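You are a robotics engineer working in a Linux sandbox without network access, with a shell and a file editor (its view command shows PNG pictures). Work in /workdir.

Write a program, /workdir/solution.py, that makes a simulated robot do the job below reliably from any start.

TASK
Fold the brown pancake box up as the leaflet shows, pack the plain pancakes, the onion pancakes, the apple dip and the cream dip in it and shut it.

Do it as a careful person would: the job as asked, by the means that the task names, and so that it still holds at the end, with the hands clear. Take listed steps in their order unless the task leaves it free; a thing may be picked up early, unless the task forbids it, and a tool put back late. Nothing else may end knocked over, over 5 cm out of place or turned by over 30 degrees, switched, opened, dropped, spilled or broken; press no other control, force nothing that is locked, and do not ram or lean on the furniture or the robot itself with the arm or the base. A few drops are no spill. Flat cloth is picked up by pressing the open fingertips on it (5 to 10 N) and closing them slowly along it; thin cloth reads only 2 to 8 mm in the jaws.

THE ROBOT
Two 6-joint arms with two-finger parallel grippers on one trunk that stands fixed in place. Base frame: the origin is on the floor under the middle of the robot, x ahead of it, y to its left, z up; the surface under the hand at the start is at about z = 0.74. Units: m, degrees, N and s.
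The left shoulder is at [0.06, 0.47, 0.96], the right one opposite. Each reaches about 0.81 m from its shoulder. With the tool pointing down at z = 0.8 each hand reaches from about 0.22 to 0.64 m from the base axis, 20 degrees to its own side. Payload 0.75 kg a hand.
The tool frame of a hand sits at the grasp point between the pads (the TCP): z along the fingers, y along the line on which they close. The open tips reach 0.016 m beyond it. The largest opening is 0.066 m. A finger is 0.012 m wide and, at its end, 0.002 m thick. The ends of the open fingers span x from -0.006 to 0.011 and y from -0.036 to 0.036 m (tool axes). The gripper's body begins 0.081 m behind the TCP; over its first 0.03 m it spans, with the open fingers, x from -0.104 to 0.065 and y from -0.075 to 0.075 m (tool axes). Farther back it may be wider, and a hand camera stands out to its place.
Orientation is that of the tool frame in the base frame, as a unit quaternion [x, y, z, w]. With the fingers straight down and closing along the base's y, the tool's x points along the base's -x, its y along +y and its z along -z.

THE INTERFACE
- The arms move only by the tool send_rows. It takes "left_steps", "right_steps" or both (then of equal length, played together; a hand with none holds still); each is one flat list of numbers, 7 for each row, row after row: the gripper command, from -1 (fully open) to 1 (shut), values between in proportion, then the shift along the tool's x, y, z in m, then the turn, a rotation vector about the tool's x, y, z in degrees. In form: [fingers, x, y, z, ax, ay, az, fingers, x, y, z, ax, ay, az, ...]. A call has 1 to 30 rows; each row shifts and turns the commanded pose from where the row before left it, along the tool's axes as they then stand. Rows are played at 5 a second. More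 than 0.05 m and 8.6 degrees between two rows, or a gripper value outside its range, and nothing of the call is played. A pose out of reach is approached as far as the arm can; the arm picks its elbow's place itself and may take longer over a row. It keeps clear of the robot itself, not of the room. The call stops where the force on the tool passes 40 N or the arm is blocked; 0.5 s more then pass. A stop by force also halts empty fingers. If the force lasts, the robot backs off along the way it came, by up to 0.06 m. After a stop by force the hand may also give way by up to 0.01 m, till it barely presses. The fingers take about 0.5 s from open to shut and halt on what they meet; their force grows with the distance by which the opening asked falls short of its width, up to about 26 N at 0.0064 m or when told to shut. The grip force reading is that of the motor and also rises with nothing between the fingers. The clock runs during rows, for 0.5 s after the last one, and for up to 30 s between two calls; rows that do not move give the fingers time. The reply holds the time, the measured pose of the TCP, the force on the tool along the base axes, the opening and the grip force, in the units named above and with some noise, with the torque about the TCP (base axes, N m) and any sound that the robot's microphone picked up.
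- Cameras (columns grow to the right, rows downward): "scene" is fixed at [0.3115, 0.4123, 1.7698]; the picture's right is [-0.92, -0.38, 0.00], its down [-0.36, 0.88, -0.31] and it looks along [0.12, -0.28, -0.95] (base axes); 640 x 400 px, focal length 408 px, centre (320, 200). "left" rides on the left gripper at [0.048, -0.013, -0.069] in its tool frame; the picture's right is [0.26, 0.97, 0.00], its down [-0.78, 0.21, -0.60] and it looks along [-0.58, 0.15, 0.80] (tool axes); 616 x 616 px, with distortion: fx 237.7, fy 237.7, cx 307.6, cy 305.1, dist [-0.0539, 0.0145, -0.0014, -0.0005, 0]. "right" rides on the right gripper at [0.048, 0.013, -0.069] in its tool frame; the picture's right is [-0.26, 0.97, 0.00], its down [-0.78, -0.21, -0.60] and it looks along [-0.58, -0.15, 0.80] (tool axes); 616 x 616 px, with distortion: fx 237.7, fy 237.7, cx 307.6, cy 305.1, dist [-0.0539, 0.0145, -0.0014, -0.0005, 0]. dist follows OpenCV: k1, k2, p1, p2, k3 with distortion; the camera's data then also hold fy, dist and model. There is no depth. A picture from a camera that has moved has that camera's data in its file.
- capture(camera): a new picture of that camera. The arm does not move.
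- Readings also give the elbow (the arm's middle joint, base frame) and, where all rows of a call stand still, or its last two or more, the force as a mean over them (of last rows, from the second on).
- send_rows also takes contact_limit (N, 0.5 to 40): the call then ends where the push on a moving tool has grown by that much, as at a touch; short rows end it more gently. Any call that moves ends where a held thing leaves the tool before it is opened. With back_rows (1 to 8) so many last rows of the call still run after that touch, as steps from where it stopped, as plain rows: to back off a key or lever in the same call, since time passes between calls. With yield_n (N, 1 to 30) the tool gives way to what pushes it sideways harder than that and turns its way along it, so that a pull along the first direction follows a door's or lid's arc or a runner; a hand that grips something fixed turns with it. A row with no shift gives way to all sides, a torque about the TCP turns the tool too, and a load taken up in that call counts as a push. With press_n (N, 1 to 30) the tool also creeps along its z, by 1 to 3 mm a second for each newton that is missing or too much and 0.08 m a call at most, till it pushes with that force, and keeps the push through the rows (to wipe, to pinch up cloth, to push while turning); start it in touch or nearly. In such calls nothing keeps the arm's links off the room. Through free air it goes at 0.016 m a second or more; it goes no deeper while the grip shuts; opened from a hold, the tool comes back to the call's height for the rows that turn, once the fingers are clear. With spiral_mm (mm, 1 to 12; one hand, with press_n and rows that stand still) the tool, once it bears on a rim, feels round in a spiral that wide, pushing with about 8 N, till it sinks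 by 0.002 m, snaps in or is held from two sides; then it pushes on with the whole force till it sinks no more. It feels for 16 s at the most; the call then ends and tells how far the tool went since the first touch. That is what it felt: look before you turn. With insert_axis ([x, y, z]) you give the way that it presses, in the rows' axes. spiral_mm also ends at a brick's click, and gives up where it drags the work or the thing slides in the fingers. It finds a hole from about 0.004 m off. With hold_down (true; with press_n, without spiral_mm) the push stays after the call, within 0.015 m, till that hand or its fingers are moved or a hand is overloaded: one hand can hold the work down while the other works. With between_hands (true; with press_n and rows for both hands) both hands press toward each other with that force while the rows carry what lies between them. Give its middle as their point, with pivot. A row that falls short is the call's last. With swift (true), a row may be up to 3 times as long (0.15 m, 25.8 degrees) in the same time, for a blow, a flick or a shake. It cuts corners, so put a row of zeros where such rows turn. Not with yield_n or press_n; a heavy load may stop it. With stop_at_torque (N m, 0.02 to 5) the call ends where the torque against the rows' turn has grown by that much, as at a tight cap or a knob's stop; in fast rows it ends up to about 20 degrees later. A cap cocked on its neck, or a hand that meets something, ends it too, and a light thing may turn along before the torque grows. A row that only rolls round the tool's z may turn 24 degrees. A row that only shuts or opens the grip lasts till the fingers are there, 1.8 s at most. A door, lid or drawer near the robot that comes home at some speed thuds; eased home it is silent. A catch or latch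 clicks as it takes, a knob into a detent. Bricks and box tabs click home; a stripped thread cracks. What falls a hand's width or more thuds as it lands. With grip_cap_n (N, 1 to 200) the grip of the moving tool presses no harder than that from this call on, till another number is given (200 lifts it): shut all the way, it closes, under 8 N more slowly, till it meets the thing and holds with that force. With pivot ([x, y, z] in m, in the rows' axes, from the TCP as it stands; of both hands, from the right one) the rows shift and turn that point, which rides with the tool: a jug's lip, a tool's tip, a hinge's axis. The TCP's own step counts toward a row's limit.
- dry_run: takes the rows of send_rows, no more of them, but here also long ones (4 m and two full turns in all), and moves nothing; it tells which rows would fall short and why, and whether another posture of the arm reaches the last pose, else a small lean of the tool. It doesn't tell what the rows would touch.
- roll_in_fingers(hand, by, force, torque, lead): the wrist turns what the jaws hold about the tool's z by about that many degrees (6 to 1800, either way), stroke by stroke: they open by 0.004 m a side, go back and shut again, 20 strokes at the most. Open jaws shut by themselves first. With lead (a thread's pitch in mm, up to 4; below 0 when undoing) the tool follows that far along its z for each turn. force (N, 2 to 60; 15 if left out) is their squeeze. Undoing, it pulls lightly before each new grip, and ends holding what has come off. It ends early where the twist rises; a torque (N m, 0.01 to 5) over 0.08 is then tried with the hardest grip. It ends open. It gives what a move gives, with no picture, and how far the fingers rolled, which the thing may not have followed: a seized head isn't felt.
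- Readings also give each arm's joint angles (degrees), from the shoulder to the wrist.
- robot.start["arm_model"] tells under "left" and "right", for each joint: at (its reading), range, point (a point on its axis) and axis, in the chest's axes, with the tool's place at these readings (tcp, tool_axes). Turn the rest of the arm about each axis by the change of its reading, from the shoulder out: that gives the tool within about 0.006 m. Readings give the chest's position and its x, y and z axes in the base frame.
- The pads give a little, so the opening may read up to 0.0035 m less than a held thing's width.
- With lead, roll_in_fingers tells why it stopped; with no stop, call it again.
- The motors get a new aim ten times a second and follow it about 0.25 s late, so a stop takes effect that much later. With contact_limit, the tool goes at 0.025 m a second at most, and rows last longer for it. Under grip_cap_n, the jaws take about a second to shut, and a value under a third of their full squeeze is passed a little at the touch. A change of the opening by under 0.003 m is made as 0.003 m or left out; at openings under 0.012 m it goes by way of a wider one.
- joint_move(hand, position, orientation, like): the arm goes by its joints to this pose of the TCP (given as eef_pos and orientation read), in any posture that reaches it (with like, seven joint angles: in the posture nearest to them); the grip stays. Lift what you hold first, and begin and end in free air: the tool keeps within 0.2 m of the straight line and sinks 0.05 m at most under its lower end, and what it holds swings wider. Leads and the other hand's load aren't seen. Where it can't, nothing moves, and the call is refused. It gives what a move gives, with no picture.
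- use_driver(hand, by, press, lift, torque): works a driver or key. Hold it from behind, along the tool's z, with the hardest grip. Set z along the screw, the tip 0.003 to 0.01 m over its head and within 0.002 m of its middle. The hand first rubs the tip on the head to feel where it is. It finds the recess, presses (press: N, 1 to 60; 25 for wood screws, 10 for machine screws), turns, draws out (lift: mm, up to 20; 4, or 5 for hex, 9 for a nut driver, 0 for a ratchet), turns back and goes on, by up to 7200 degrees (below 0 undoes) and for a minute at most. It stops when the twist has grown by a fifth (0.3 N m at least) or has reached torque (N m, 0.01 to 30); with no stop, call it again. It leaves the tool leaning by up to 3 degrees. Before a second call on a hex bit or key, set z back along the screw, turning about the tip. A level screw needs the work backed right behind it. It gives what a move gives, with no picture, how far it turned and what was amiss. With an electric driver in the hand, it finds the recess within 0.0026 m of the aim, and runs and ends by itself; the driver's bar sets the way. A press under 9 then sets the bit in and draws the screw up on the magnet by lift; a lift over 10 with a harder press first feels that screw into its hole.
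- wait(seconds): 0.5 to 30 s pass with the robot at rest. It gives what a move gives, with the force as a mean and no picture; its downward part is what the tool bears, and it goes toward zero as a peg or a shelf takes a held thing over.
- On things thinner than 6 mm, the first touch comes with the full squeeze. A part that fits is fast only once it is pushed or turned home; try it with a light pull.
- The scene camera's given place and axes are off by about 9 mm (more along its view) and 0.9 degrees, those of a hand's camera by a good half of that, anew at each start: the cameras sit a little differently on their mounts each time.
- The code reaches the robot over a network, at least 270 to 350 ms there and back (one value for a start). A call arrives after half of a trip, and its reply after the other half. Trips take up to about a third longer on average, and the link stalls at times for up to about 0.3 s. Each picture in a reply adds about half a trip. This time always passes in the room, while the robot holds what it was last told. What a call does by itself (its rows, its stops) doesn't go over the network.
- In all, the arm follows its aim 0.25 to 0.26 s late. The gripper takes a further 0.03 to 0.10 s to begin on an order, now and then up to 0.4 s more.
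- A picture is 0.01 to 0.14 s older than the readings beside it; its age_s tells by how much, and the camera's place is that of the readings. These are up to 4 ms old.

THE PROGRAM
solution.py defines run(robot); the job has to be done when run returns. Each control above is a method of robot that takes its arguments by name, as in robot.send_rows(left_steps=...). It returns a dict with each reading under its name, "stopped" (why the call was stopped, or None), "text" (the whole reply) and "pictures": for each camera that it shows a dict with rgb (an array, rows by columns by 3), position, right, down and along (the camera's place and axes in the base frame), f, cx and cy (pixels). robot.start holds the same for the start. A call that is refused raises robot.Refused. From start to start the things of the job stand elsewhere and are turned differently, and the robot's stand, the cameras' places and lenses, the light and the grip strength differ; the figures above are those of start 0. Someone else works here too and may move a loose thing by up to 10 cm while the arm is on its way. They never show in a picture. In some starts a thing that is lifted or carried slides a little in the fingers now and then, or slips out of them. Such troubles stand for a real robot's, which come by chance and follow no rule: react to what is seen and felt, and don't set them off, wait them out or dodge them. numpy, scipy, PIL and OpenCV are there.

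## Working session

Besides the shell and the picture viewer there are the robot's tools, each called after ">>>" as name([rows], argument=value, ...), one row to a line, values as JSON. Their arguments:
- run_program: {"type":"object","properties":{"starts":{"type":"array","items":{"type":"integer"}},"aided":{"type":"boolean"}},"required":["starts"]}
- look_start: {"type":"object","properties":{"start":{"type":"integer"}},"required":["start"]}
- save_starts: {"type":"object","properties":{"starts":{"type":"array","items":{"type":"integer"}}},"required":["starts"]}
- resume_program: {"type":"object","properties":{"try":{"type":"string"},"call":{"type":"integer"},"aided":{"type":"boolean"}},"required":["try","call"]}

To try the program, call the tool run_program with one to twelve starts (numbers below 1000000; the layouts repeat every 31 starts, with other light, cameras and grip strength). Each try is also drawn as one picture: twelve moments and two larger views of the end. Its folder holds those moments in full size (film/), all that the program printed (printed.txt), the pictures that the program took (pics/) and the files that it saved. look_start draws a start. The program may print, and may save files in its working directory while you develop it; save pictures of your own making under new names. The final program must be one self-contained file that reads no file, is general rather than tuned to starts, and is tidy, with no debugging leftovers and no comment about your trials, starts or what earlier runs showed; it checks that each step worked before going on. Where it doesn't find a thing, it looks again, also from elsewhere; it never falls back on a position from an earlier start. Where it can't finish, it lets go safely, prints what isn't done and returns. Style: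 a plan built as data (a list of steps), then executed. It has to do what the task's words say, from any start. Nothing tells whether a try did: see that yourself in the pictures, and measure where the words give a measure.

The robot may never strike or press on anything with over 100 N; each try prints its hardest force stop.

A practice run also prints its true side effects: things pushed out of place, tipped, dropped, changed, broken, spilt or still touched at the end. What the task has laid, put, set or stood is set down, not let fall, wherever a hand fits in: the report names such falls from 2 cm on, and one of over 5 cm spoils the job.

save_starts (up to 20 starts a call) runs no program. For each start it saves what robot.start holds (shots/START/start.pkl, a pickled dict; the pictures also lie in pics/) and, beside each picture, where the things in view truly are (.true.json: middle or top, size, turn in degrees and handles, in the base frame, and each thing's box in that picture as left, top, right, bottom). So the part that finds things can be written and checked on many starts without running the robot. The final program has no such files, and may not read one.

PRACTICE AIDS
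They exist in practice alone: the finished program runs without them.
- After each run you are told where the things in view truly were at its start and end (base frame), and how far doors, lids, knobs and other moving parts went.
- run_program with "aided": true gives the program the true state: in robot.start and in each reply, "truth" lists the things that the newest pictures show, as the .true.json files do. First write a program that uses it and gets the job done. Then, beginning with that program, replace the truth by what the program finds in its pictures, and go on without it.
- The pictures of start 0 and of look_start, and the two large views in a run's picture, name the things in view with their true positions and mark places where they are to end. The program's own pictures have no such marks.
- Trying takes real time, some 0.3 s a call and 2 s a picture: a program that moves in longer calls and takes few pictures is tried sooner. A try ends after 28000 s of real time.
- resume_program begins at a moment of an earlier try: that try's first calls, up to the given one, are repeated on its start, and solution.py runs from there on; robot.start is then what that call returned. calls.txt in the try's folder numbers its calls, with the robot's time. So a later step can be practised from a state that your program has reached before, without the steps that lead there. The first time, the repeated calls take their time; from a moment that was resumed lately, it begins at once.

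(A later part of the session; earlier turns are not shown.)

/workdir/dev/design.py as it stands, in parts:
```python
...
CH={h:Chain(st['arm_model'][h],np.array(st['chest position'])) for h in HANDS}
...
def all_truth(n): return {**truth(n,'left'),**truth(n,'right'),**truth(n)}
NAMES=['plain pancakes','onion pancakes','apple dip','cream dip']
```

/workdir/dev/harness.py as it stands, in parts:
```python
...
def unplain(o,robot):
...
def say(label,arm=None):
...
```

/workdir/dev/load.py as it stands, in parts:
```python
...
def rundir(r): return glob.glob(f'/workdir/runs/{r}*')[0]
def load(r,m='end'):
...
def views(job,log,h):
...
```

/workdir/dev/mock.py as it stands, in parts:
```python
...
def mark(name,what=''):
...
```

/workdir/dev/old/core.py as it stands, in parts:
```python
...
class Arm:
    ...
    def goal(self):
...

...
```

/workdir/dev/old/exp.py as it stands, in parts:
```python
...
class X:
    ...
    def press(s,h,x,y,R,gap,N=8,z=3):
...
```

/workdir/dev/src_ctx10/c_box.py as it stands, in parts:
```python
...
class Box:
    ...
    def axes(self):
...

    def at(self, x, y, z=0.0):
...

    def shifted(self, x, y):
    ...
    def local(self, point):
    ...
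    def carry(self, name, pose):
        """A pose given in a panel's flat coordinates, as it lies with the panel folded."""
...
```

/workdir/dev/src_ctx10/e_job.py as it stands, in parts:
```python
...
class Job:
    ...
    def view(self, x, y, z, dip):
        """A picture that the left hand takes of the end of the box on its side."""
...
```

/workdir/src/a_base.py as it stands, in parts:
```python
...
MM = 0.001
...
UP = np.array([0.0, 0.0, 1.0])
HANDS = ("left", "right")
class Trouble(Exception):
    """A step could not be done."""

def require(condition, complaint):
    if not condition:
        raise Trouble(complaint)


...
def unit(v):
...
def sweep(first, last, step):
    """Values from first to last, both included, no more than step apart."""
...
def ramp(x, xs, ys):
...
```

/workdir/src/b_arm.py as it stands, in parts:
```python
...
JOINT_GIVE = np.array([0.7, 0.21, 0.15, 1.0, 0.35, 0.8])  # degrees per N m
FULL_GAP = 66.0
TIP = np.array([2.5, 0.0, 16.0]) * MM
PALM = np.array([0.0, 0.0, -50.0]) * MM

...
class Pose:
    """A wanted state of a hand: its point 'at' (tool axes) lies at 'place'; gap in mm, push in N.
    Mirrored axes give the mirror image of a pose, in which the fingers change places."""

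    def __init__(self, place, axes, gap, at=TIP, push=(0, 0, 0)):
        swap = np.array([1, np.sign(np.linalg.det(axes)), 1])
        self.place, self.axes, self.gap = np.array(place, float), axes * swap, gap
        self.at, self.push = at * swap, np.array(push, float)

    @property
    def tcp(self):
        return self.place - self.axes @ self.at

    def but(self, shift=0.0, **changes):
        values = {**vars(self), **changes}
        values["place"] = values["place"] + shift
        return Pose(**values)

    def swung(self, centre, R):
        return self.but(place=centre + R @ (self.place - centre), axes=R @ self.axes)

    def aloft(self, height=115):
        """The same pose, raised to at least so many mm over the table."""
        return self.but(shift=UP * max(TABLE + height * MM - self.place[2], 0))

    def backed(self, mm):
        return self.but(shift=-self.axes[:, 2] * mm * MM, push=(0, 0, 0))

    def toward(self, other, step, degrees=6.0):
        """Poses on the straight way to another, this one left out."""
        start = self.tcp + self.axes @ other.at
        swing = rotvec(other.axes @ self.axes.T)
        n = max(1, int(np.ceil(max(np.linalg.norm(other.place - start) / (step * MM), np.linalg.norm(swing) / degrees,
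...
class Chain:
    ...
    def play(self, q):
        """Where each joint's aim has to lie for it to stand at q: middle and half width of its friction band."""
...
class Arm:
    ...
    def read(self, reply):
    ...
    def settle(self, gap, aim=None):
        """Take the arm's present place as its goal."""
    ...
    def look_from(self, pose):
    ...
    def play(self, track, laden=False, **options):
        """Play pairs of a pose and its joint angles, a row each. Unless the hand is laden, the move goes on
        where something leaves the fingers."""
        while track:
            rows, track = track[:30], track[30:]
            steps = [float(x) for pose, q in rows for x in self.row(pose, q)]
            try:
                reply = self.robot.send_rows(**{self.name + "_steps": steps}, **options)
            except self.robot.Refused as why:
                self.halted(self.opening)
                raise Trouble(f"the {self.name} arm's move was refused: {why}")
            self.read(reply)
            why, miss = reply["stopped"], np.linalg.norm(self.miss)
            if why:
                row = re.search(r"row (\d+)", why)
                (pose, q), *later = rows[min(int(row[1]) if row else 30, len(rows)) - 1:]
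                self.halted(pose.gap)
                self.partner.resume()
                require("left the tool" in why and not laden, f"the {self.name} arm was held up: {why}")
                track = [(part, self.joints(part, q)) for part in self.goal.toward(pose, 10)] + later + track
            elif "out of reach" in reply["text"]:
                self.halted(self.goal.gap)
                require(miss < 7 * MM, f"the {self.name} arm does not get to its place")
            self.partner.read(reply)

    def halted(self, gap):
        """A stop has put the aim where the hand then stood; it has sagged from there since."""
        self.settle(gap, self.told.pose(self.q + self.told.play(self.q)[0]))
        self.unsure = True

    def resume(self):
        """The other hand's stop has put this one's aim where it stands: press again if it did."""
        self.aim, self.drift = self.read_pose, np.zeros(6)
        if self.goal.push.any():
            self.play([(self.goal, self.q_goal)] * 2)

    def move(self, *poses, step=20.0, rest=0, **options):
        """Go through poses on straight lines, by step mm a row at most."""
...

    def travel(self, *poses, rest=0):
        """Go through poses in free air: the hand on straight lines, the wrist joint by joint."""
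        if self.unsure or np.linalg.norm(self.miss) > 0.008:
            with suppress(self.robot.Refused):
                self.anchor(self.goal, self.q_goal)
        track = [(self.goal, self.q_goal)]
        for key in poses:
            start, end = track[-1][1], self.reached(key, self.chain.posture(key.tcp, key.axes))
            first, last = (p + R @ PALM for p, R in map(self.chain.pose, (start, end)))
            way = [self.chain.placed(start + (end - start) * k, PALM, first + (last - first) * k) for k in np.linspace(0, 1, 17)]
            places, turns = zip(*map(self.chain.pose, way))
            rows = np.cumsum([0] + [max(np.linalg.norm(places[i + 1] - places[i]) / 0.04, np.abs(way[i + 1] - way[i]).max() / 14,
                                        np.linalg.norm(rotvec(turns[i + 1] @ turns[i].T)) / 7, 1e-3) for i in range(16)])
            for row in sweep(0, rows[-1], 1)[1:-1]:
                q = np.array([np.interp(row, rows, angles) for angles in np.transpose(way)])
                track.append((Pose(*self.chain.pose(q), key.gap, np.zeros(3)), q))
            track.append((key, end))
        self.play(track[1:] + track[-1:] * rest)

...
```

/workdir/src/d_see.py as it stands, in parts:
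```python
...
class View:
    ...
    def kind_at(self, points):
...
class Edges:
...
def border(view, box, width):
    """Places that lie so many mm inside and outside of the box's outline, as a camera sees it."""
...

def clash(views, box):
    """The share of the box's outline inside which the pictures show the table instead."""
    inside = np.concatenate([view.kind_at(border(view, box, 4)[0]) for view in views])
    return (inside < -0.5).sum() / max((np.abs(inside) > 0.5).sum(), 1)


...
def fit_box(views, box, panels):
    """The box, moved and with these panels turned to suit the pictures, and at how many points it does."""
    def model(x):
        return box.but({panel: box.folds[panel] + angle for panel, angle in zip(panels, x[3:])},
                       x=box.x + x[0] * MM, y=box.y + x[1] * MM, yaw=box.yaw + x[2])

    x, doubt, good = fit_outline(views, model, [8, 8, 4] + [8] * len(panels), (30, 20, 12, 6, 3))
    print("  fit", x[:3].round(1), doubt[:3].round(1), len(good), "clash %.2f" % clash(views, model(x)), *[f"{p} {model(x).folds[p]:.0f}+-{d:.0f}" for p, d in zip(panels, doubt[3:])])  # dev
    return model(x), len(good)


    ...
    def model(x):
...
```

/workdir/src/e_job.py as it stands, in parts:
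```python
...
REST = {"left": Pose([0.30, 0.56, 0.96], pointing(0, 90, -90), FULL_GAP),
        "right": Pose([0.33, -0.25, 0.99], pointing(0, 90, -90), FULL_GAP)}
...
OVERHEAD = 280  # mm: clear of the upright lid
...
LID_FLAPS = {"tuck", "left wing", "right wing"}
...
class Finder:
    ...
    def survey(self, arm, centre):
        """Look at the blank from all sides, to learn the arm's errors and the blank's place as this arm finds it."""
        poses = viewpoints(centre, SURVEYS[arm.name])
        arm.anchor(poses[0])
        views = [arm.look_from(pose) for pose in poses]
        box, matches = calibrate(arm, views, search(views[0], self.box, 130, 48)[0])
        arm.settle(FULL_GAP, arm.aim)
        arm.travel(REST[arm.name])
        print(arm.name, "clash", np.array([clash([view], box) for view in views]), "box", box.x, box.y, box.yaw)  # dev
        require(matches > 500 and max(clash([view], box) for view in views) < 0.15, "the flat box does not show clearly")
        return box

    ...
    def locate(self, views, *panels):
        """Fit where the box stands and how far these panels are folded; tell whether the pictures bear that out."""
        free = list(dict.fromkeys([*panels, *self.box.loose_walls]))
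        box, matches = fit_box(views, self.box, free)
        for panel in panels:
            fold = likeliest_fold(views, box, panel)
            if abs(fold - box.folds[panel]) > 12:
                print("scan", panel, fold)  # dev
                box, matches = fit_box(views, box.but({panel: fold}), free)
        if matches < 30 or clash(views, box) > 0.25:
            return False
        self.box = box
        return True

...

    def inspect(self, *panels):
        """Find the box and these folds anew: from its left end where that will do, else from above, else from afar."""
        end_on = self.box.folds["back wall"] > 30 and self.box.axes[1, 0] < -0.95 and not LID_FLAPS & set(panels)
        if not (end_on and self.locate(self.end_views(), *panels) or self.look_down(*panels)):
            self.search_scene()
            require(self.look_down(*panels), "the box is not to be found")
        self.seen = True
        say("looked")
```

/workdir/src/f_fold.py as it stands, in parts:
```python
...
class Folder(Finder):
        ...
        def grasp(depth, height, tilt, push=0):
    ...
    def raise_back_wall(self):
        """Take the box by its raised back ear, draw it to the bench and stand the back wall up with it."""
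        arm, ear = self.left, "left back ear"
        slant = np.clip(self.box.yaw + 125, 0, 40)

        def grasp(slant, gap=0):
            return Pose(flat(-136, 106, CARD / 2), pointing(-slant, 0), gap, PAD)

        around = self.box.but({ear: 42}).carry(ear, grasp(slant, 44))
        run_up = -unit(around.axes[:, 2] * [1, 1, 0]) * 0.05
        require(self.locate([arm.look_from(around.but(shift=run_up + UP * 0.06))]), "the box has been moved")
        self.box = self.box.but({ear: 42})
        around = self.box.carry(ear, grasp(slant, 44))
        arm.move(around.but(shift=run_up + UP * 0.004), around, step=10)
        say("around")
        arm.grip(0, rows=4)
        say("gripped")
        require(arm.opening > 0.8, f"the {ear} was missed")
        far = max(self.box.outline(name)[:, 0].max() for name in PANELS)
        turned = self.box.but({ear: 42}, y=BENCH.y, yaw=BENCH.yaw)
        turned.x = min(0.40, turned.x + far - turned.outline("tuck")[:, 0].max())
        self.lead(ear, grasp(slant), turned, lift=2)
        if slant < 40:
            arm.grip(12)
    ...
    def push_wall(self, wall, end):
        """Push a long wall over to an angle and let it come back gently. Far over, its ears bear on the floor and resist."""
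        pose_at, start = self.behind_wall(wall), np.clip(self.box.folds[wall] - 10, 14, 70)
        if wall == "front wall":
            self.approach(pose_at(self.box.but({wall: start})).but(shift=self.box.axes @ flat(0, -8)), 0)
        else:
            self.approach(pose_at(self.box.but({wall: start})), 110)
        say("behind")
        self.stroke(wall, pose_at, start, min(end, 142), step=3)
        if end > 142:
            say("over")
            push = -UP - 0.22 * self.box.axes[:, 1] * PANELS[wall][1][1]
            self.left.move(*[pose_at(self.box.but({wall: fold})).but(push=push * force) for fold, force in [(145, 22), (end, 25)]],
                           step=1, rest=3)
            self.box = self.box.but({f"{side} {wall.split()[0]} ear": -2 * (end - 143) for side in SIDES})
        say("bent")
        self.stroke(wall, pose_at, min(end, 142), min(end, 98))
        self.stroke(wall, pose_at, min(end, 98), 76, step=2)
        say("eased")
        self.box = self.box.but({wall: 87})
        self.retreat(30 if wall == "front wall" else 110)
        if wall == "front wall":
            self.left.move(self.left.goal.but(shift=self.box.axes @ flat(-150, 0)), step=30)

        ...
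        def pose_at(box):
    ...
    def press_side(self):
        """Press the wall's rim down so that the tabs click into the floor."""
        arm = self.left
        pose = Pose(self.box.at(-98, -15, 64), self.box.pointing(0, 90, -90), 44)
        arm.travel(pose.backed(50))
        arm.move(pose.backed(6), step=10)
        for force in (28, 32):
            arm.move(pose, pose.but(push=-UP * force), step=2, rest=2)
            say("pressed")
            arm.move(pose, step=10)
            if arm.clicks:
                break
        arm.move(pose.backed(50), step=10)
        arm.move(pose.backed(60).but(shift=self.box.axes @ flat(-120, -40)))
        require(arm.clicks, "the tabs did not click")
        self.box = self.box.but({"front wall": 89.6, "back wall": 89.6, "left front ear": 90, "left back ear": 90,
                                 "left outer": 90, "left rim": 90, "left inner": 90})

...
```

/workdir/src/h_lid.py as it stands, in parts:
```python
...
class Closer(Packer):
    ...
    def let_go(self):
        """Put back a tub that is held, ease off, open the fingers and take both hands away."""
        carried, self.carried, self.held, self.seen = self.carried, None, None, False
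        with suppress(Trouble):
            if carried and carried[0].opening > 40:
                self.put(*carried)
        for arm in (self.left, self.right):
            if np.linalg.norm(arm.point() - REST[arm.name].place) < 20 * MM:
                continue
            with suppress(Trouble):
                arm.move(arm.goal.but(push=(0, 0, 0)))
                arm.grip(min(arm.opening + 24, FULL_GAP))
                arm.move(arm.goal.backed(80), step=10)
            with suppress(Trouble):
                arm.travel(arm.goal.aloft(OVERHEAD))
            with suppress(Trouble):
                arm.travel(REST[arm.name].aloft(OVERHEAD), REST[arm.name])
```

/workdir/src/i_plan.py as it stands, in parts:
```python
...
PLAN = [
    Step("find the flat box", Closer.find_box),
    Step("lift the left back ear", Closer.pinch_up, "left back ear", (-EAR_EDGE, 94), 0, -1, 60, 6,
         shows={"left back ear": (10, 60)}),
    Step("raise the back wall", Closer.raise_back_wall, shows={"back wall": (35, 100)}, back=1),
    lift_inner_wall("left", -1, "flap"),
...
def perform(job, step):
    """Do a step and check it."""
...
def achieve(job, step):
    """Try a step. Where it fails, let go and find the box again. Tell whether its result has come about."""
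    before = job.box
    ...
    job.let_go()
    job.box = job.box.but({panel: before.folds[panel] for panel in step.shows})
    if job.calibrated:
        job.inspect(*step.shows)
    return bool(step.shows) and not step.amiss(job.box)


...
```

```bash
cd /workdir && cat > dev/t_acc.py <<'E'
# acceptance measures for right and wrong fits
exec(open('/workdir/dev/load.py').read())
import io,contextlib
def measures(vs,box):
    ins=np.concatenate([v.kind_at(border(v,box,4)[0]) for v in vs]); out=np.concatenate([v.kind_at(border(v,box,4)[1]) for v in vs])
    j=(np.abs(ins)>.5)&(np.abs(out)>.5)
    return (ins<-.5).sum()/max((np.abs(ins)>.5).sum(),1), ((ins>.5)&(out<-.5)).sum()/max(j.sum(),1), j.sum()
rng=np.random.default_rng(0)
for run in sys.argv[1:]:
    M=pickle.load(open(rundir(run)+'/marks.pkl','rb')); base=min(m[0] for m in M.values())
    job,log=load(run); V=views(job,log,'left')
    for name,(n,st) in M.items():
        vs=[v for v in V if n-base-4<=v.call<=n-base]
        if len(vs)!=2: continue
        box=unplain(st,None).box
        with contextlib.redirect_stdout(io.StringIO()): b,g=fit_box(vs,box,box.loose_walls)
        s=f'{run} {name} right: %.2f %.2f %d'%measures(vs,b)+f' g{g} | wrong:'
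        for k in range(4):
            d=rng.normal(size=2); d*=rng.uniform(15,80)/np.linalg.norm(d)
            with contextlib.redirect_stdout(io.StringIO()): w,g=fit_box(vs,box.shifted(*d).but(yaw=box.yaw+rng.normal()*5),box.loose_walls)
            e=np.linalg.norm(box.local(w.at(0,0)))
            if e>4 or abs(w.yaw-box.yaw)>2: s+=f'  [{e:.0f}mm %.2f %.2f %d'%measures(vs,w)+f' g{g}]'
        print(s,flush=True)
E
timeout 550 python3 dev/t_acc.py 059 060
```

```text
059 10 right: 0.00 0.99 224 g227 | wrong:  [62mm 0.43 0.21 260 g39]  [60mm 0.62 0.05 360 g9]  [45mm 0.59 0.26 310 g69]
059 13 right: 0.02 0.98 201 g210 | wrong:  [51mm 0.21 0.07 241 g10]  [68mm 0.00 0.30 196 g50]  [40mm 0.60 0.28 265 g56]
059 17 right: 0.00 0.99 258 g232 | wrong:  [56mm 0.10 0.11 340 g22]  [67mm 0.66 0.24 243 g41]  [50mm 0.31 0.04 298 g4]
059 19 right: 0.00 0.99 245 g217 | wrong:  [66mm 0.09 0.12 274 g23]  [28mm 0.16 0.12 290 g13]
059 21 right: 0.00 0.99 231 g212 | wrong:  [57mm 0.45 0.00 228 g4]  [50mm 0.22 0.23 216 g31]  [82mm 0.19 0.23 221 g21]
059 27 right: 0.00 0.99 163 g128 | wrong:  [36mm 0.23 0.22 218 g44]  [58mm 0.66 0.13 262 g32]  [78mm 0.12 0.04 284 g5]  [77mm 0.21 0.09 289 g24]
059 36 right: 0.00 0.99 170 g142 | wrong:  [63mm 0.23 0.12 272 g20]  [67mm 0.98 0.01 287 g0]  [36mm 0.60 0.17 247 g45]  [45mm 0.84 0.02 277 g11]
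059 40 right: 0.00 1.00 187 g187 | wrong:  [50mm 0.04 0.06 165 g33]  [69mm 0.87 0.01 291 g1]  [77mm 0.76 0.06 286 g10]  [68mm 0.56 0.19 307 g43]
059 43 right: 0.03 0.97 188 g144 | wrong:  [57mm 0.89 0.05 234 g36]  [31mm 0.49 0.21 222 g46]
059 end right: 0.00 0.95 385 g345 | wrong:  [63mm 0.27 0.01 336 g2]  [37mm 0.45 0.56 451 g221]  [58mm 0.47 0.52 455 g205]
060 2 right: 0.00 1.00 514 g510 | wrong:  [70mm 0.29 0.08 472 g27]  [54mm 0.34 0.16 502 g77]  [56mm 0.28 0.07 482 g33]
060 3 right: 0.00 0.99 251 g249 | wrong:  [51mm 0.06 0.28 270 g62]  [42mm 0.52 0.36 259 g72]  [65mm 0.05 0.25 264 g54]  [46mm 0.17 0.12 244 g19]
060 4 right: 0.00 0.99 232 g227 | wrong:  [21mm 0.42 0.46 255 g84]  [46mm 0.19 0.07 236 g12]
060 5 right: 0.00 0.99 216 g212 | wrong:  [64mm 0.22 0.05 228 g9]  [41mm 0.16 0.11 218 g13]  [56mm 0.22 0.01 244 g0]
060 6 right: 0.00 0.98 198 g200 | wrong:  [55mm 0.05 0.22 232 g42]  [78mm 0.31 0.05 210 g8]  [88mm 0.58 0.11 237 g24]
060 6' right: 0.06 0.41 283 g81 | wrong:  [61mm 0.43 0.50 391 g142]  [74mm 0.05 0.53 343 g162]  [59mm 0.15 0.03 344 g9]
060 6'' right: 0.15 0.57 320 g142 | wrong:  [11mm 0.19 0.39 258 g78]  [63mm 0.48 0.44 331 g94]
060 7'' right: 0.03 0.83 654 g514 | wrong:  [39mm 0.35 0.32 659 g154]  [34mm 0.25 0.14 663 g51]
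060 7''' right: 0.00 0.99 198 g214 | wrong:  [28mm 0.50 0.29 250 g51]  [71mm 0.79 0.08 261 g13]  [51mm 0.47 0.27 224 g44]  [71mm 0.33 0.18 234 g27]
060 7'''' right: 0.00 0.99 194 g199 | wrong:  [34mm 0.58 0.13 268 g24]  [71mm 0.78 0.02 331 g3]
060 7''''' right: 0.00 0.99 201 g229 | wrong:  [60mm 0.39 0.20 247 g42]  [77mm 0.41 0.09 263 g23]  [45mm 0.58 0.10 285 g17]
```

```bash
cd /workdir && python3 - <<'E'
import re
def sub(f,a,b,n=1):
    s=open(f).read(); assert s.count(a)>=1,(f,a); 
    if n==1: assert s.count(a)==1,(f,a,s.count(a))
    open(f,'w').write(s.replace(a,b))
sub('src/a_base.py','''def require(condition, complaint):
    if not condition:
        raise Trouble(complaint)
''','''class Stalled(Trouble):
    """A move was stopped before its end."""


def require(condition, complaint, kind=Trouble):
    if not condition:
        raise kind(complaint)
''')
sub('src/b_arm.py','''f"the {self.name} arm was held up: {why}")''','''f"the {self.name} arm was held up: {why}", Stalled)''')
sub('src/b_arm.py','''                self.partner.resume()
''','''                self.partner.resume(reply)
''')
sub('src/b_arm.py','''    def halted(self, gap):
        """A stop has put the aim where the hand then stood; it has sagged from there since."""
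        self.settle(gap, self.told.pose(self.q + self.told.play(self.q)[0]))
        self.unsure = True

    def resume(self):
        """The other hand's stop has put this one's aim where it stands: press again if it did."""
        self.aim, self.drift = self.read_pose, np.zeros(6)
        if self.goal.push.any():
            self.play([(self.goal, self.q_goal)] * 2)
''','''    @property
    def idle_aim(self):
        """The aim that a stop leaves, under which the hand barely presses."""
        return self.told.pose(self.q + self.told.play(self.q)[0])

    def halted(self, gap):
        self.settle(gap, self.idle_aim)
        self.unsure = True

    def resume(self, reply):
        """The other hand's stop has stopped this one too: press again if it did."""
        self.read(reply)
        self.aim, self.drift, self.unsure = self.idle_aim, np.zeros(6), True
        if self.goal.push.any():
            self.play([(self.goal, self.q_goal)] * 2)
''')
sub('src/b_arm.py','''            self.read(reply)
            why, miss = reply["stopped"], np.linalg.norm(self.miss)
''','''            self.read(reply)
            self.partner.read(reply)
            why, miss = reply["stopped"], np.linalg.norm(self.miss)
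''')
sub('src/b_arm.py','''            self.partner.read(reply)

    @property''','''
    @property''')
sub('src/b_arm.py','''self.partner.resume(reply)''','''self.partner.resume()''')
sub('src/b_arm.py','''    def resume(self, reply):''','''    def resume(self):''')
sub('src/b_arm.py','''        self.read(reply)
        self.aim, self.drift, self.unsure''','''        self.aim, self.drift, self.unsure''')
sub('src/b_arm.py','''    def travel(self, *poses, rest=0):''','''    def press(self, poses, enough=lambda: False):
        """Go through poses that push ever harder, until that is enough or nears what the arm may exert."""
        with suppress(Stalled):
            for pose in poses:
                self.move(pose, step=1.5, rest=1)
                say("press", self)
                if enough() or np.linalg.norm(self.force) > HARD_PUSH:
                    break

    def travel(self, *poses, rest=0):''')
sub('src/b_arm.py','''FULL_GAP = 66.0
''','''FULL_GAP = 66.0
HARD_PUSH = 34.0  # N
''')
sub('src/f_fold.py','''            self.left.move(*[pose_at(self.box.but({wall: fold})).but(push=push * force) for fold, force in [(145, 22), (end, 25)]],
                           step=1, rest=3)
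''','''            self.left.press([pose_at(self.box.but({wall: fold})).but(push=push * ramp(fold, [144, 152], [19, 25]))
                             for fold in sweep(144, end, 2)])
''')
sub('src/f_fold.py','''        arm.move(pose.backed(6), step=10)
        for force in (28, 32):
            arm.move(pose, pose.but(push=-UP * force), step=2, rest=2)
            say("pressed")
            arm.move(pose, step=10)
            if arm.clicks:
                break
        arm.move(pose.backed(50), step=10)
''','''        arm.move(pose.backed(6), step=10)
        arm.move(pose, step=2)
        arm.press([pose.but(push=-UP * force) for force in sweep(19, 34, 3)], lambda: arm.clicks > 1 and arm.force[2] > 27)
        arm.move(pose, pose.backed(50), step=10)
''')
sub('src/f_fold.py','''        around = self.box.but({ear: 42}).carry(ear, grasp(slant, 44))
        run_up = -unit(around.axes[:, 2] * [1, 1, 0]) * 0.05
        require(self.locate([arm.look_from(around.but(shift=run_up + UP * 0.06))]), "the box has been moved")
        self.box = self.box.but({ear: 42})
        around = self.box.carry(ear, grasp(slant, 44))
''','''        self.box = self.box.but({ear: 42})
        around = self.box.carry(ear, grasp(slant, 44))
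        run_up = -unit(around.axes[:, 2] * [1, 1, 0]) * 0.05
        arm.travel(around.but(shift=run_up + UP * 0.06))
''')
sub('src/d_see.py','''def clash(views, box):
    """The share of the box's outline inside which the pictures show the table instead."""
    inside = np.concatenate([view.kind_at(border(view, box, 4)[0]) for view in views])
    return (inside < -0.5).sum() / max((np.abs(inside) > 0.5).sum(), 1)
''','''def agreement(views, box):
    """The share of the box's visible outline that has card inside of it and none outside."""
    inside, outside = np.hstack([[view.kind_at(points) for points in border(view, box, 4)] for view in views])
    return ((inside > 0.5) & (outside < -0.5)).sum() / max((np.abs(inside * outside) > 0.5).sum(), 30)
''')
sub('src/d_see.py','''"clash %.2f" % clash(views, model(x))''','''"agree %.2f" % agreement(views, model(x))''')
sub('src/e_job.py','''print(arm.name, "clash", np.array([clash([view], box)''','''print(arm.name, "agree", np.array([agreement([view], box)''')
sub('src/e_job.py','''matches > 500 and max(clash([view], box) for view in views) < 0.15''','''matches > 500 and min(agreement([view], box) for view in views) > 0.72''')
sub('src/e_job.py','''matches < 30 or clash(views, box) > 0.25''','''matches < 25 or agreement(views, box) < 0.72''')
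E
cat > dev/t_acc2.py <<'E'
exec(open('/workdir/dev/load.py').read())
import io,contextlib
for run in sys.argv[1:]:
    M=pickle.load(open(rundir(run)+'/marks.pkl','rb')); base=min(m[0] for m in M.values())
    job,log=load(run); ms=sorted(M.values(),key=lambda m:m[0])
    for h in HANDS:
      for v in views(job,log,h):
        n=v.call+base; prev=[m for m in ms if m[0]<=n][-1]; nxt=[m for m in ms if m[0]>=n][0]
        box=unplain((nxt if n<35 else prev)[1],None).box
        if n<35 or (h=='left' and n-prev[0]<=5 and nxt[0]-n>8):
            with contextlib.redirect_stdout(io.StringIO()): b,g=fit_box([v],box,box.loose_walls)
            print(run,h,n,'%.2f %.2f'%(agreement([v],box),agreement([v],b)),g,end=' | ')
    print()
E
timeout 550 python3 dev/t_acc2.py 060 059 054 | fold -w 200
```

```text
060 left 4 0.99 0.99 251 | 060 left 6 0.99 0.98 223 | 060 left 9 0.99 0.99 170 | 060 left 11 0.99 0.99 195 | 060 left 13 0.98 0.98 257 | 060 left 15 0.99 0.99 188 | 060 left 17 1.00 1.00 206 | 060 lef
t 19 0.99 1.00 244 | 060 left 36 0.98 0.98 94 | 060 left 52 0.91 0.94 153 | 060 left 73 0.86 0.85 61 | 060 left 86 0.94 1.00 66 | 060 right 23 0.99 0.98 243 | 060 right 25 0.99 0.99 201 | 060 right 27
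 0.99 0.99 263 | 060 right 29 0.99 0.99 246 | 060 right 31 0.98 0.99 259 | 060 right 33 0.99 0.99 156 | 
059 left 254 1.00 1.00 44 | 059 left 365 1.00 1.00 48 | 059 left 394 1.00 1.00 47 | 059 left 396 1.00 1.00 24 | 059 left 423 0.98 1.00 61 | 059 left 425 0.73 0.90 17 | 059 left 452 0.98 1.00 61 | 059 
left 454 1.00 1.00 22 | 
054 left 4 1.00 1.00 283 | 054 left 6 0.98 0.98 213 | 054 left 9 0.99 0.99 227 | 054 left 11 0.99 0.99 242 | 054 left 13 0.98 0.98 235 | 054 left 15 0.98 0.98 178 | 054 left 17 0.98 0.99 238 | 054 lef
t 19 0.98 0.99 183 | 054 left 45 0.99 0.98 125 | 054 left 48 0.93 0.87 69 | 054 left 70 1.00 0.99 66 | 054 right 23 0.99 0.98 210 | 054 right 25 0.99 0.98 248 | 054 right 27 0.99 1.00 260 | 054 right 
29 0.98 0.99 241 | 054 right 31 1.00 1.00 249 | 054 right 33 0.99 0.99 272 | 
```

```bash
cd /workdir && cat > dev/sub.py <<'E'
def sub(f,a,b,n=1):
    s=open('/workdir/'+f).read(); assert s.count(a)>=1,(f,a)
    if n==1: assert s.count(a)==1,(f,a,s.count(a))
    open('/workdir/'+f,'w').write(s.replace(a,b))
E
python3 - <<'E'
exec(open('/workdir/dev/sub.py').read())
sub('src/e_job.py','''    def inspect(self, *panels):
        """Find the box and these folds anew: from its left end where that will do, else from above, else from afar."""
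        end_on = self.box.folds["back wall"] > 30 and self.box.axes[1, 0] < -0.95 and not LID_FLAPS & set(panels)
''','''    def inspect(self, *panels, lost=False):
        """Find the box and these folds anew: from its left end where that will do, else from above, else from afar."""
        end_on = not lost and self.box.folds["back wall"] > 30 and self.box.axes[1, 0] < -0.95 and not LID_FLAPS & set(panels)
''')
sub('src/i_plan.py','''    job.box = job.box.but({panel: before.folds[panel] for panel in step.shows})
    if job.calibrated:
        job.inspect(*step.shows)
''','''    if job.box.mirror == before.mirror:
        job.box = job.box.but(before.folds)
    if job.calibrated:
        job.inspect(*dict.fromkeys([*step.shows, *job.box.loose_walls]), lost=True)
''')
sub('src/h_lid.py','''            with suppress(Trouble):
                arm.travel(arm.goal.aloft(OVERHEAD))
            with suppress(Trouble):
                arm.travel(REST[arm.name].aloft(OVERHEAD), REST[arm.name])
''','''            for pose in [arm.goal.aloft(OVERHEAD), REST["left"].aloft(OVERHEAD)] * (arm is self.left) + [REST[arm.name]]:
                with suppress(Trouble):
                    arm.travel(pose)
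''')
E
cat > ex/part2.py <<'E'
def main(j):
    import os
    D=np.array(eval(os.environ.get('D','0,0,0')),float)
    for i in range(int(os.environ.get('N',len(PLAN)))):
        mark(f'{i}',PLAN[i].what)
        if i==3 or i>3 and PLAN[i-1].action is Closer.move_box: j.box=j.box.but(x=j.box.x+D[0]*MM,y=j.box.y+D[1]*MM,yaw=j.box.yaw+D[2])
        try: perform(j,PLAN[i])
        except Trouble as e: print('TROUBLE',i,e); j.let_go()
E
for D in 12,0,0 12,10,-6 12,-10,6 -12,10,6 -12,-10,-6; do echo "D=$D"; D=$D T=1 LIM=10 python3 dev/mock.py ex/part2.py 13 | grep -E '^  !|MOCK|TROUB|Error' | cut -c1-200; done
```

```text
< truncated: earlier output is in /tmp/bash_jobs.1000/4f85777387d5/stdout >
95.]
  ! 17 r perform:75/hold:131  LIMIT 2 [44. 68. 40. 59. 52. 95.]
MOCK: out of reach right [0.442 0.087 0.766] 0.00860424902437661 [44. 70. 41. 56. 52. 94.]
MOCK: out of reach right [0.44  0.084 0.755] 0.016417400470753955 [44. 70. 41. 55. 52. 94.]
MOCK: out of reach right [0.44  0.084 0.755] 0.016417400470752904 [44. 70. 41. 55. 52. 94.]
  ! 25 l perform:77/press_side:299 left inner:2(tip@7/13) tuck:9(rail@12/13)
  ! 26 r perform:71/unhold:137  LIMIT 2 [44. 68. 40. 59. 52. 95.]
  ! 27 r fetch:79/put:61  LIMIT 6 [69. 64. 41. -0. 61. -0.]
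  ! 27 r fetch:79/put:63  LIMIT 6 [69. 64. 41. -0. 61. -0.]
  ! 27 r fetch:79/put:65  LIMIT 8 [69. 62. 43. -0. 61. -0.]
  ! 33 r swing_wing:43/stroke:146 lid:1(finger@9/10) left wing:1(finger@9/10) LIMIT 8 [ 51.  62.  52. 106.  20.  67.] Q5 20
  ! 33 r swing_wing:45/stroke:146 lid:1(finger@0/23) left wing:1(finger@0/23) LIMIT 8 [ 51.  62.  52. 106.  20.  67.] Q5 20
D=12,10,-6
  ! 7 l push_wall:169/approach:47  LIMIT 5 [-27.  65.  37.  60. 104. 160.]
  ! 7 l push_wall:169/approach:48  LIMIT 5 [-27.  65.  37.  60. 104. 160.]
TROUBLE 7 the left arm does not reach [0.569 0.544 0.924]
TROUBLE 10 the left arm does not reach [0.412 0.467 0.848]
TROUBLE 11 the left arm does not reach [0.383 0.466 0.85 ]
  ! 11 l let_go:138  LIMIT 8 [  11.   -4.   99.   -1.   81. -167.]
  ! 15 l perform:77/press_side:299 left inner:6(tip@12/13)
  ! 17 r perform:75/hold:129  LIMIT 8 [47. 62. 50. 62. 43. 95.]
  ! 17 r perform:75/hold:131  LIMIT 7 [47. 63. 50. 62. 43. 94.]
  ! 25 l perform:77/press_side:299 left inner:2(tip@7/13) tuck:9(rail@12/13)
  ! 26 r perform:71/unhold:137  LIMIT 7 [47. 63. 50. 62. 43. 94.]
  ! 27 r fetch:79/put:61  LIMIT 6 [69. 64. 41. -0. 61. -0.]
  ! 27 r fetch:79/put:63  LIMIT 6 [69. 64. 41. -0. 61. -0.]
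  ! 27 r fetch:79/put:65  LIMIT 8 [69. 62. 43. -0. 61. -0.]
D=12,-10,6
  ! 15 l perform:77/press_side:299 left inner:6(tip@12/13)
TROUBLE 17 the right arm does not reach [0.461 0.094 0.823]
TROUBLE 18 the right arm does not reach [0.461 0.094 0.823]
TROUBLE 19 the right arm does not reach [0.461 0.094 0.823]
TROUBLE 20 the right arm does not reach [0.461 0.094 0.823]
TROUBLE 21 the right arm does not reach [0.461 0.094 0.823]
TROUBLE 22 the right arm does not reach [0.461 0.094 0.823]
TROUBLE 23 the right arm does not reach [0.461 0.094 0.823]
TROUBLE 24 the right arm does not reach [0.461 0.094 0.823]
TROUBLE 25 the right arm does not reach [0.461 0.094 0.823]
  ! 27 r fetch:79/put:61  LIMIT 6 [69. 64. 41. -0. 61. -0.]
  ! 27 r fetch:79/put:63  LIMIT 6 [69. 64. 41. -0. 61. -0.]
  ! 27 r fetch:79/put:65  LIMIT 8 [69. 62. 43. -0. 61. -0.]
  ! 31 r perform:75/hold:131  LIMIT 8 [45. 62. 51. 63. 47. 90.]
  ! 33 r perform:71/unhold:137  LIMIT 8 [45. 62. 51. 63. 47. 90.]
  ! 33 r swing_wing:43/stroke:146 lid:1(finger@9/10) left wing:1(finger@9/10) LIMIT 6 [49. 64. 48. 95. 27. 75.]
  ! 33 r swing_wing:45/stroke:146 lid:1(finger@0/23) left wing:1(finger@0/23) LIMIT 6 [49. 64. 48. 95. 27. 75.]
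D=-12,10,6
  ! 15 l perform:77/press_side:299 left inner:6(tip@12/13)
TROUBLE 17 the right arm does not reach [0.434 0.125 0.811]
TROUBLE 18 the right arm does not reach [0.434 0.125 0.811]
TROUBLE 19 the right arm does not reach [0.434 0.125 0.811]
TROUBLE 20 the right arm does not reach [0.434 0.125 0.811]
TROUBLE 21 the right arm does not reach [0.434 0.125 0.811]
TROUBLE 22 the right arm does not reach [0.434 0.125 0.811]
TROUBLE 23 the right arm does not reach [0.434 0.125 0.811]
TROUBLE 24 the right arm does not reach [0.434 0.125 0.811]
TROUBLE 25 the right arm does not reach [0.434 0.125 0.811]
  ! 27 r fetch:79/put:61  LIMIT 6 [69. 64. 41. -0. 61. -0.]
  ! 27 r fetch:79/put:63  LIMIT 6 [69. 64. 41. -0. 61. -0.]
  ! 27 r fetch:79/put:65  LIMIT 8 [69. 62. 43. -0. 61. -0.]
  ! 33 r swing_wing:43/stroke:146 lid:1(finger@9/10) left wing:1(finger@9/10) LIMIT 6 [52. 64. 48. 96. 24. 75.]
  ! 33 r swing_wing:45/stroke:146 lid:1(finger@0/23) left wing:1(finger@0/23) LIMIT 6 [52. 64. 48. 96. 24. 75.]
D=-12,-10,-6
Still running in the background as job /tmp/bash_jobs.1000/4f85777387d5 (pid 11280).
```

```bash
cd /workdir; cat /tmp/bash_jobs.1000/4f85777387d5/rc; head -30 /tmp/bash_jobs.1000/4f85777387d5/stdout | cut -c1-200; echo ...; sed -n '/D=-12,-10,-6/,$p' /tmp/bash_jobs.1000/4f85777387d5/stdout | cut -c1-200; grep -n "lost=\|def press\|idle_aim" src/*.py
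```

```text
0
D=12,0,0
  ! 15 l perform:77/press_side:299 left inner:6(tip@12/13)
  ! 17 r perform:75/hold:129  LIMIT 3 [44. 67. 40. 58. 53. 95.]
  ! 17 r perform:75/hold:131  LIMIT 2 [44. 68. 40. 59. 52. 95.]
MOCK: out of reach right [0.442 0.087 0.766] 0.00860424902437661 [44. 70. 41. 56. 52. 94.]
MOCK: out of reach right [0.44  0.084 0.755] 0.016417400470753955 [44. 70. 41. 55. 52. 94.]
MOCK: out of reach right [0.44  0.084 0.755] 0.016417400470752904 [44. 70. 41. 55. 52. 94.]
  ! 25 l perform:77/press_side:299 left inner:2(tip@7/13) tuck:9(rail@12/13)
  ! 26 r perform:71/unhold:137  LIMIT 2 [44. 68. 40. 59. 52. 95.]
  ! 27 r fetch:79/put:61  LIMIT 6 [69. 64. 41. -0. 61. -0.]
  ! 27 r fetch:79/put:63  LIMIT 6 [69. 64. 41. -0. 61. -0.]
  ! 27 r fetch:79/put:65  LIMIT 8 [69. 62. 43. -0. 61. -0.]
  ! 33 r swing_wing:43/stroke:146 lid:1(finger@9/10) left wing:1(finger@9/10) LIMIT 8 [ 51.  62.  52. 106.  20.  67.] Q5 20
  ! 33 r swing_wing:45/stroke:146 lid:1(finger@0/23) left wing:1(finger@0/23) LIMIT 8 [ 51.  62.  52. 106.  20.  67.] Q5 20
D=12,10,-6
  ! 7 l push_wall:169/approach:47  LIMIT 5 [-27.  65.  37.  60. 104. 160.]
  ! 7 l push_wall:169/approach:48  LIMIT 5 [-27.  65.  37.  60. 104. 160.]
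TROUBLE 7 the left arm does not reach [0.569 0.544 0.924]
TROUBLE 10 the left arm does not reach [0.412 0.467 0.848]
TROUBLE 11 the left arm does not reach [0.383 0.466 0.85 ]
  ! 11 l let_go:138  LIMIT 8 [  11.   -4.   99.   -1.   81. -167.]
  ! 15 l perform:77/press_side:299 left inner:6(tip@12/13)
  ! 17 r perform:75/hold:129  LIMIT 8 [47. 62. 50. 62. 43. 95.]
  ! 17 r perform:75/hold:131  LIMIT 7 [47. 63. 50. 62. 43. 94.]
  ! 25 l perform:77/press_side:299 left inner:2(tip@7/13) tuck:9(rail@12/13)
  ! 26 r perform:71/unhold:137  LIMIT 7 [47. 63. 50. 62. 43. 94.]
  ! 27 r fetch:79/put:61  LIMIT 6 [69. 64. 41. -0. 61. -0.]
  ! 27 r fetch:79/put:63  LIMIT 6 [69. 64. 41. -0. 61. -0.]
  ! 27 r fetch:79/put:65  LIMIT 8 [69. 62. 43. -0. 61. -0.]
D=12,-10,6
...
D=-12,-10,-6
  ! 10 l perform:77/square_ear:244  LIMIT 5 [   5.   -1.  134.   -3.   33. -170.]
  ! 11 l perform:77/square_ear:244  LIMIT 3 [   5.   -1.  131.   -1.   45. -172.]
  ! 13 l raise_side:255/approach:47  LIMIT 7 [   3.   -0.  131.    1.   46. -168.]
  ! 15 l perform:77/press_side:299 left inner:6(tip@12/13)
  ! 25 l perform:77/press_side:299 left inner:2(tip@7/13) tuck:9(rail@12/13)
  ! 27 r fetch:79/put:61  LIMIT 6 [69. 64. 41. -0. 61. -0.]
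  ! 27 r fetch:79/put:63 front wall:0(finger@0/3) right front ear:4(finger@0/3) right outer:4(finger@0/3) right rim:6(finger@0/3) right inner:6(finger@0/3) LIMIT 6 [69. 64. 41. -0. 61. -0.]
  ! 27 r fetch:79/put:65 front wall:4(finger@0/9) right front ear:8(finger@0/9) right outer:9(finger@0/9) right rim:9(finger@0/9) right inner:9(finger@0/9) LIMIT 8 [69. 62. 43. -0. 61. -0.]
src/b_arm.py:230:    def idle_aim(self):
src/b_arm.py:235:        self.settle(gap, self.idle_aim)
src/b_arm.py:240:        self.aim, self.drift, self.unsure = self.idle_aim, np.zeros(6), True
src/b_arm.py:255:    def press(self, poses, enough=lambda: False):
src/e_job.py:97:    def inspect(self, *panels, lost=False):
src/f_fold.py:295:    def press_side(self):
src/i_plan.py:95:        job.inspect(*dict.fromkeys([*step.shows, *job.box.loose_walls]), lost=True)
```

```bash
cd /workdir && sed -n 1,80p dev/design.py | cut -c1-260
```

```text
import glob,pickle,warnings,json,time,sys
warnings.filterwarnings('ignore')
for f in sorted(glob.glob('/workdir/src/[a-y]_*.py')): exec(open(f).read())
exec(open('/workdir/dev/geom.py').read())
np.set_printoptions(precision=3,suppress=True,linewidth=200)
st=pickle.load(open('/workdir/shots/13/start.pkl','rb'))
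CH={h:Chain(st['arm_model'][h],np.array(st['chest position'])) for h in HANDS}
def truth(n,cam='scene'): return {t['name']:t for t in json.load(open(f'/workdir/shots/{n}/pics/000_{cam}.true.json'))['things']}
def true_box(n):
    b=truth(n)['brown pancake box']; return Box(*b['centre'][:2],b['yaw'])
STARTS=[true_box(n) for n in range(20)]
def all_truth(n): return {**truth(n,'left'),**truth(n,'right'),**truth(n)}
NAMES=['plain pancakes','onion pancakes','apple dip','cream dip']
```

```bash
cd /workdir && cat dev/geom.py | cut -c1-260; python3 - <<'E'
exec(open('/workdir/dev/design.py').read())
print(CH['left'].limits.T, CH['right'].limits.T)
for n in range(20):
    T=all_truth(n); print(n,{k:(np.round(T[k].get('centre',T[k].get('top',[0]))[:2],2).tolist(),T[k].get('yaw'),T[k].get('size')) for k in T if k not in NAMES and 'brown pancake box' not in k})
E
```

```text
# offline clearance checks (exec after the sources)
def hand_cloud(name,gap):
    P=[];tag=[]
    for s in (-1,1):
        for z in np.r_[np.arange(16,-50,-4.),-50,-65,-80]:
            k=min(1,(16-z)/66); x0,x1=-2.5-26.5*k,7.5+21.5*k; yi=gap/2+4*k; yo=gap/2+1.5+25.5*k
            for x in np.linspace(x0,x1,3+int(k*4)):
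                for y in (yi,yo): P.append((x,s*y,z)); tag.append('tip' if z>-25 else 'finger')
    def block(x,y,z,t):
        for a in sweep(*x,13):
            for b in sweep(*y,13):
                for c in sweep(*z,14): P.append((a,b,c)); tag.append(t)
    block((-25,25),(-75,75),(-108,-81),'rail'); cy=-13 if name=='left' else 13
    block((40,65),(cy-15,cy+15),(-95,-68),'cam'); block((-104,-60),(-25,25),(-150,-100),'d405'); block((-30,30),(-30,30),(-215,-120),'body')
    return np.array(P)*MM,np.array(tag)
_cl={}
def arm_cloud(chain,name,q,gap):
    k=(name,round(gap/2)*2)
    if k not in _cl: _cl[k]=hand_cloud(name,k[1])
    P,tag=_cl[k]; p,R,pts,ax=chain.links(q); W=P@R.T+p
    u=ax[4]; v=np.cross(ax[3],u)
    F=np.array([pts[4]+(pts[2]-pts[4])*t+0.03*(a*u+b*v) for t in np.linspace(0,1,14) for a,b in ((1,0),(-1,0),(0,1),(0,-1))])
    return np.vstack([W,F]),np.r_[tag,['forearm']*len(F)]
def panel_dist(box,name,W):
    R,t=box.placing(name); L=(W-t)@R/MM; poly=np.array(PANELS[name][3],float); a=poly; b=np.roll(poly,-1,0); e=b-a
    ok=(e**2).sum(1)>1e-9; a,b,e=a[ok],b[ok],e[ok]
    d=L[:,None,:2]-a; tt=np.clip((d*e).sum(2)/(e**2).sum(1),0,1); dist=np.linalg.norm(d-tt[...,None]*e,axis=2).min(1)
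    y=L[:,None,1]; cr=((a[:,1]>y)!=(b[:,1]>y))&(L[:,None,0]<a[:,0]+(y-a[:,1])*e[:,0]/np.where(e[:,1]==0,1e-9,e[:,1]))
    dist[cr.sum(1)%2==1]=0
    return np.hypot(dist,np.maximum(np.abs(L[:,2]-1.5)-1.5,0))
def clear(chain,name,q,gap,box,skip=()):
    W,tag=arm_cloud(chain,name,q,gap); out={}
    for n in PANELS:
        d=panel_dist(box,n,W); d[(tag=='tip')&(n in skip)]=999; i=d.argmin(); out[n]=(d[i],tag[i])
    z=np.where(tag=='tip',9,W[:,2]); i=z.argmin(); out['table']=((z[i]-TABLE)/MM,tag[i])
    g=np.maximum(W[:,0]-0.177,W[:,2]-0.85); i=g.argmin(); out['guard']=(g[i]/MM,tag[i])
    e=np.where(W[:,1]<0.48,0.62+(W[:,2]-TABLE)*0.35-W[:,0],9); i=e.argmin(); out['easel']=(e[i]/MM,tag[i])
    out['shoulder']=((np.linalg.norm(chain.links(q)[2][4,:2]-chain.points[0,:2])-0.16)/MM,'wrist')
    return out
def show(chain,name,poses,boxes,bend=1,skip=(),lim=12,labels=None,quiet=False):
    q=None; worst=999; lines=[]; Q=[]
    for i,(p,b) in enumerate(zip(poses,boxes)):
        q,m=chain.posture(p.tcp,p.axes) if q is None else chain.solve(p.tcp,p.axes,q); Q.append(q)
        c=clear(chain,name,q,p.gap,b,skip) if not quiet else {}
        lines.append(f"{labels[i] if labels is not None else i:>5.0f} q {q.round(0).astype(int)} {'MISS %.3f'%m if m>.002 else ''} "+' '.join(f'{k}:{v[0]:.0f}({v[1]})' for k,v in c.items() if v[0]<lim))
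        if m>.002: worst=-99
    Q=np.array(Q); margin=min(worst,(Q-chain.limits[:,0]).min(),(chain.limits[:,1]-Q).min(),np.abs(Q[:,4]).min(),Q[:,2].min()-20)
    if not quiet: print('\n'.join(lines))
    return margin
[[-175. -104.    2. -175. -105. -175.]
 [ 175.   70.  178.  175.  126.  175.]] [[-175. -104.    2. -175. -105. -175.]
 [ 175.   70.  178.  175.  126.  175.]]
0 {'small red tray': ([0.34, -0.15], 105.0, [0.17, 0.2, 0.012])}
1 {'small red tray': ([0.38, -0.1], 27.0, [0.17, 0.2, 0.012])}
2 {'small red tray': ([0.43, -0.11], -22.0, [0.17, 0.2, 0.012])}
3 {'small red tray': ([0.46, -0.07], -69.0, [0.17, 0.2, 0.012])}
4 {'small red tray': ([0.41, -0.18], -168.0, [0.17, 0.2, 0.012])}
5 {'small red tray': ([0.5, -0.11], -90.0, [0.17, 0.2, 0.012])}
6 {'small red tray': ([0.42, -0.25], -71.0, [0.17, 0.2, 0.012])}
7 {'small red tray': ([0.47, -0.16], -23.0, [0.17, 0.2, 0.012])}
8 {'small red tray': ([0.49, -0.08], 75.0, [0.17, 0.2, 0.012])}
9 {'small red tray': ([0.53, -0.05], -4.0, [0.17, 0.2, 0.012])}
10 {'small red tray': ([0.45, -0.08], -58.0, [0.17, 0.2, 0.012])}
11 {'small red tray': ([0.51, -0.21], -71.0, [0.17, 0.2, 0.012])}
12 {}
13 {'small red tray': ([0.53, -0.17], 86.0, [0.17, 0.2, 0.012])}
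14 {'small red tray': ([0.42, -0.11], 82.0, [0.17, 0.2, 0.012])}
15 {}
16 {}
17 {'small red tray': ([0.52, -0.14], 77.0, [0.17, 0.2, 0.012])}
18 {'small red tray': ([0.35, -0.12], -81.0, [0.17, 0.2, 0.012])}
19 {}
```

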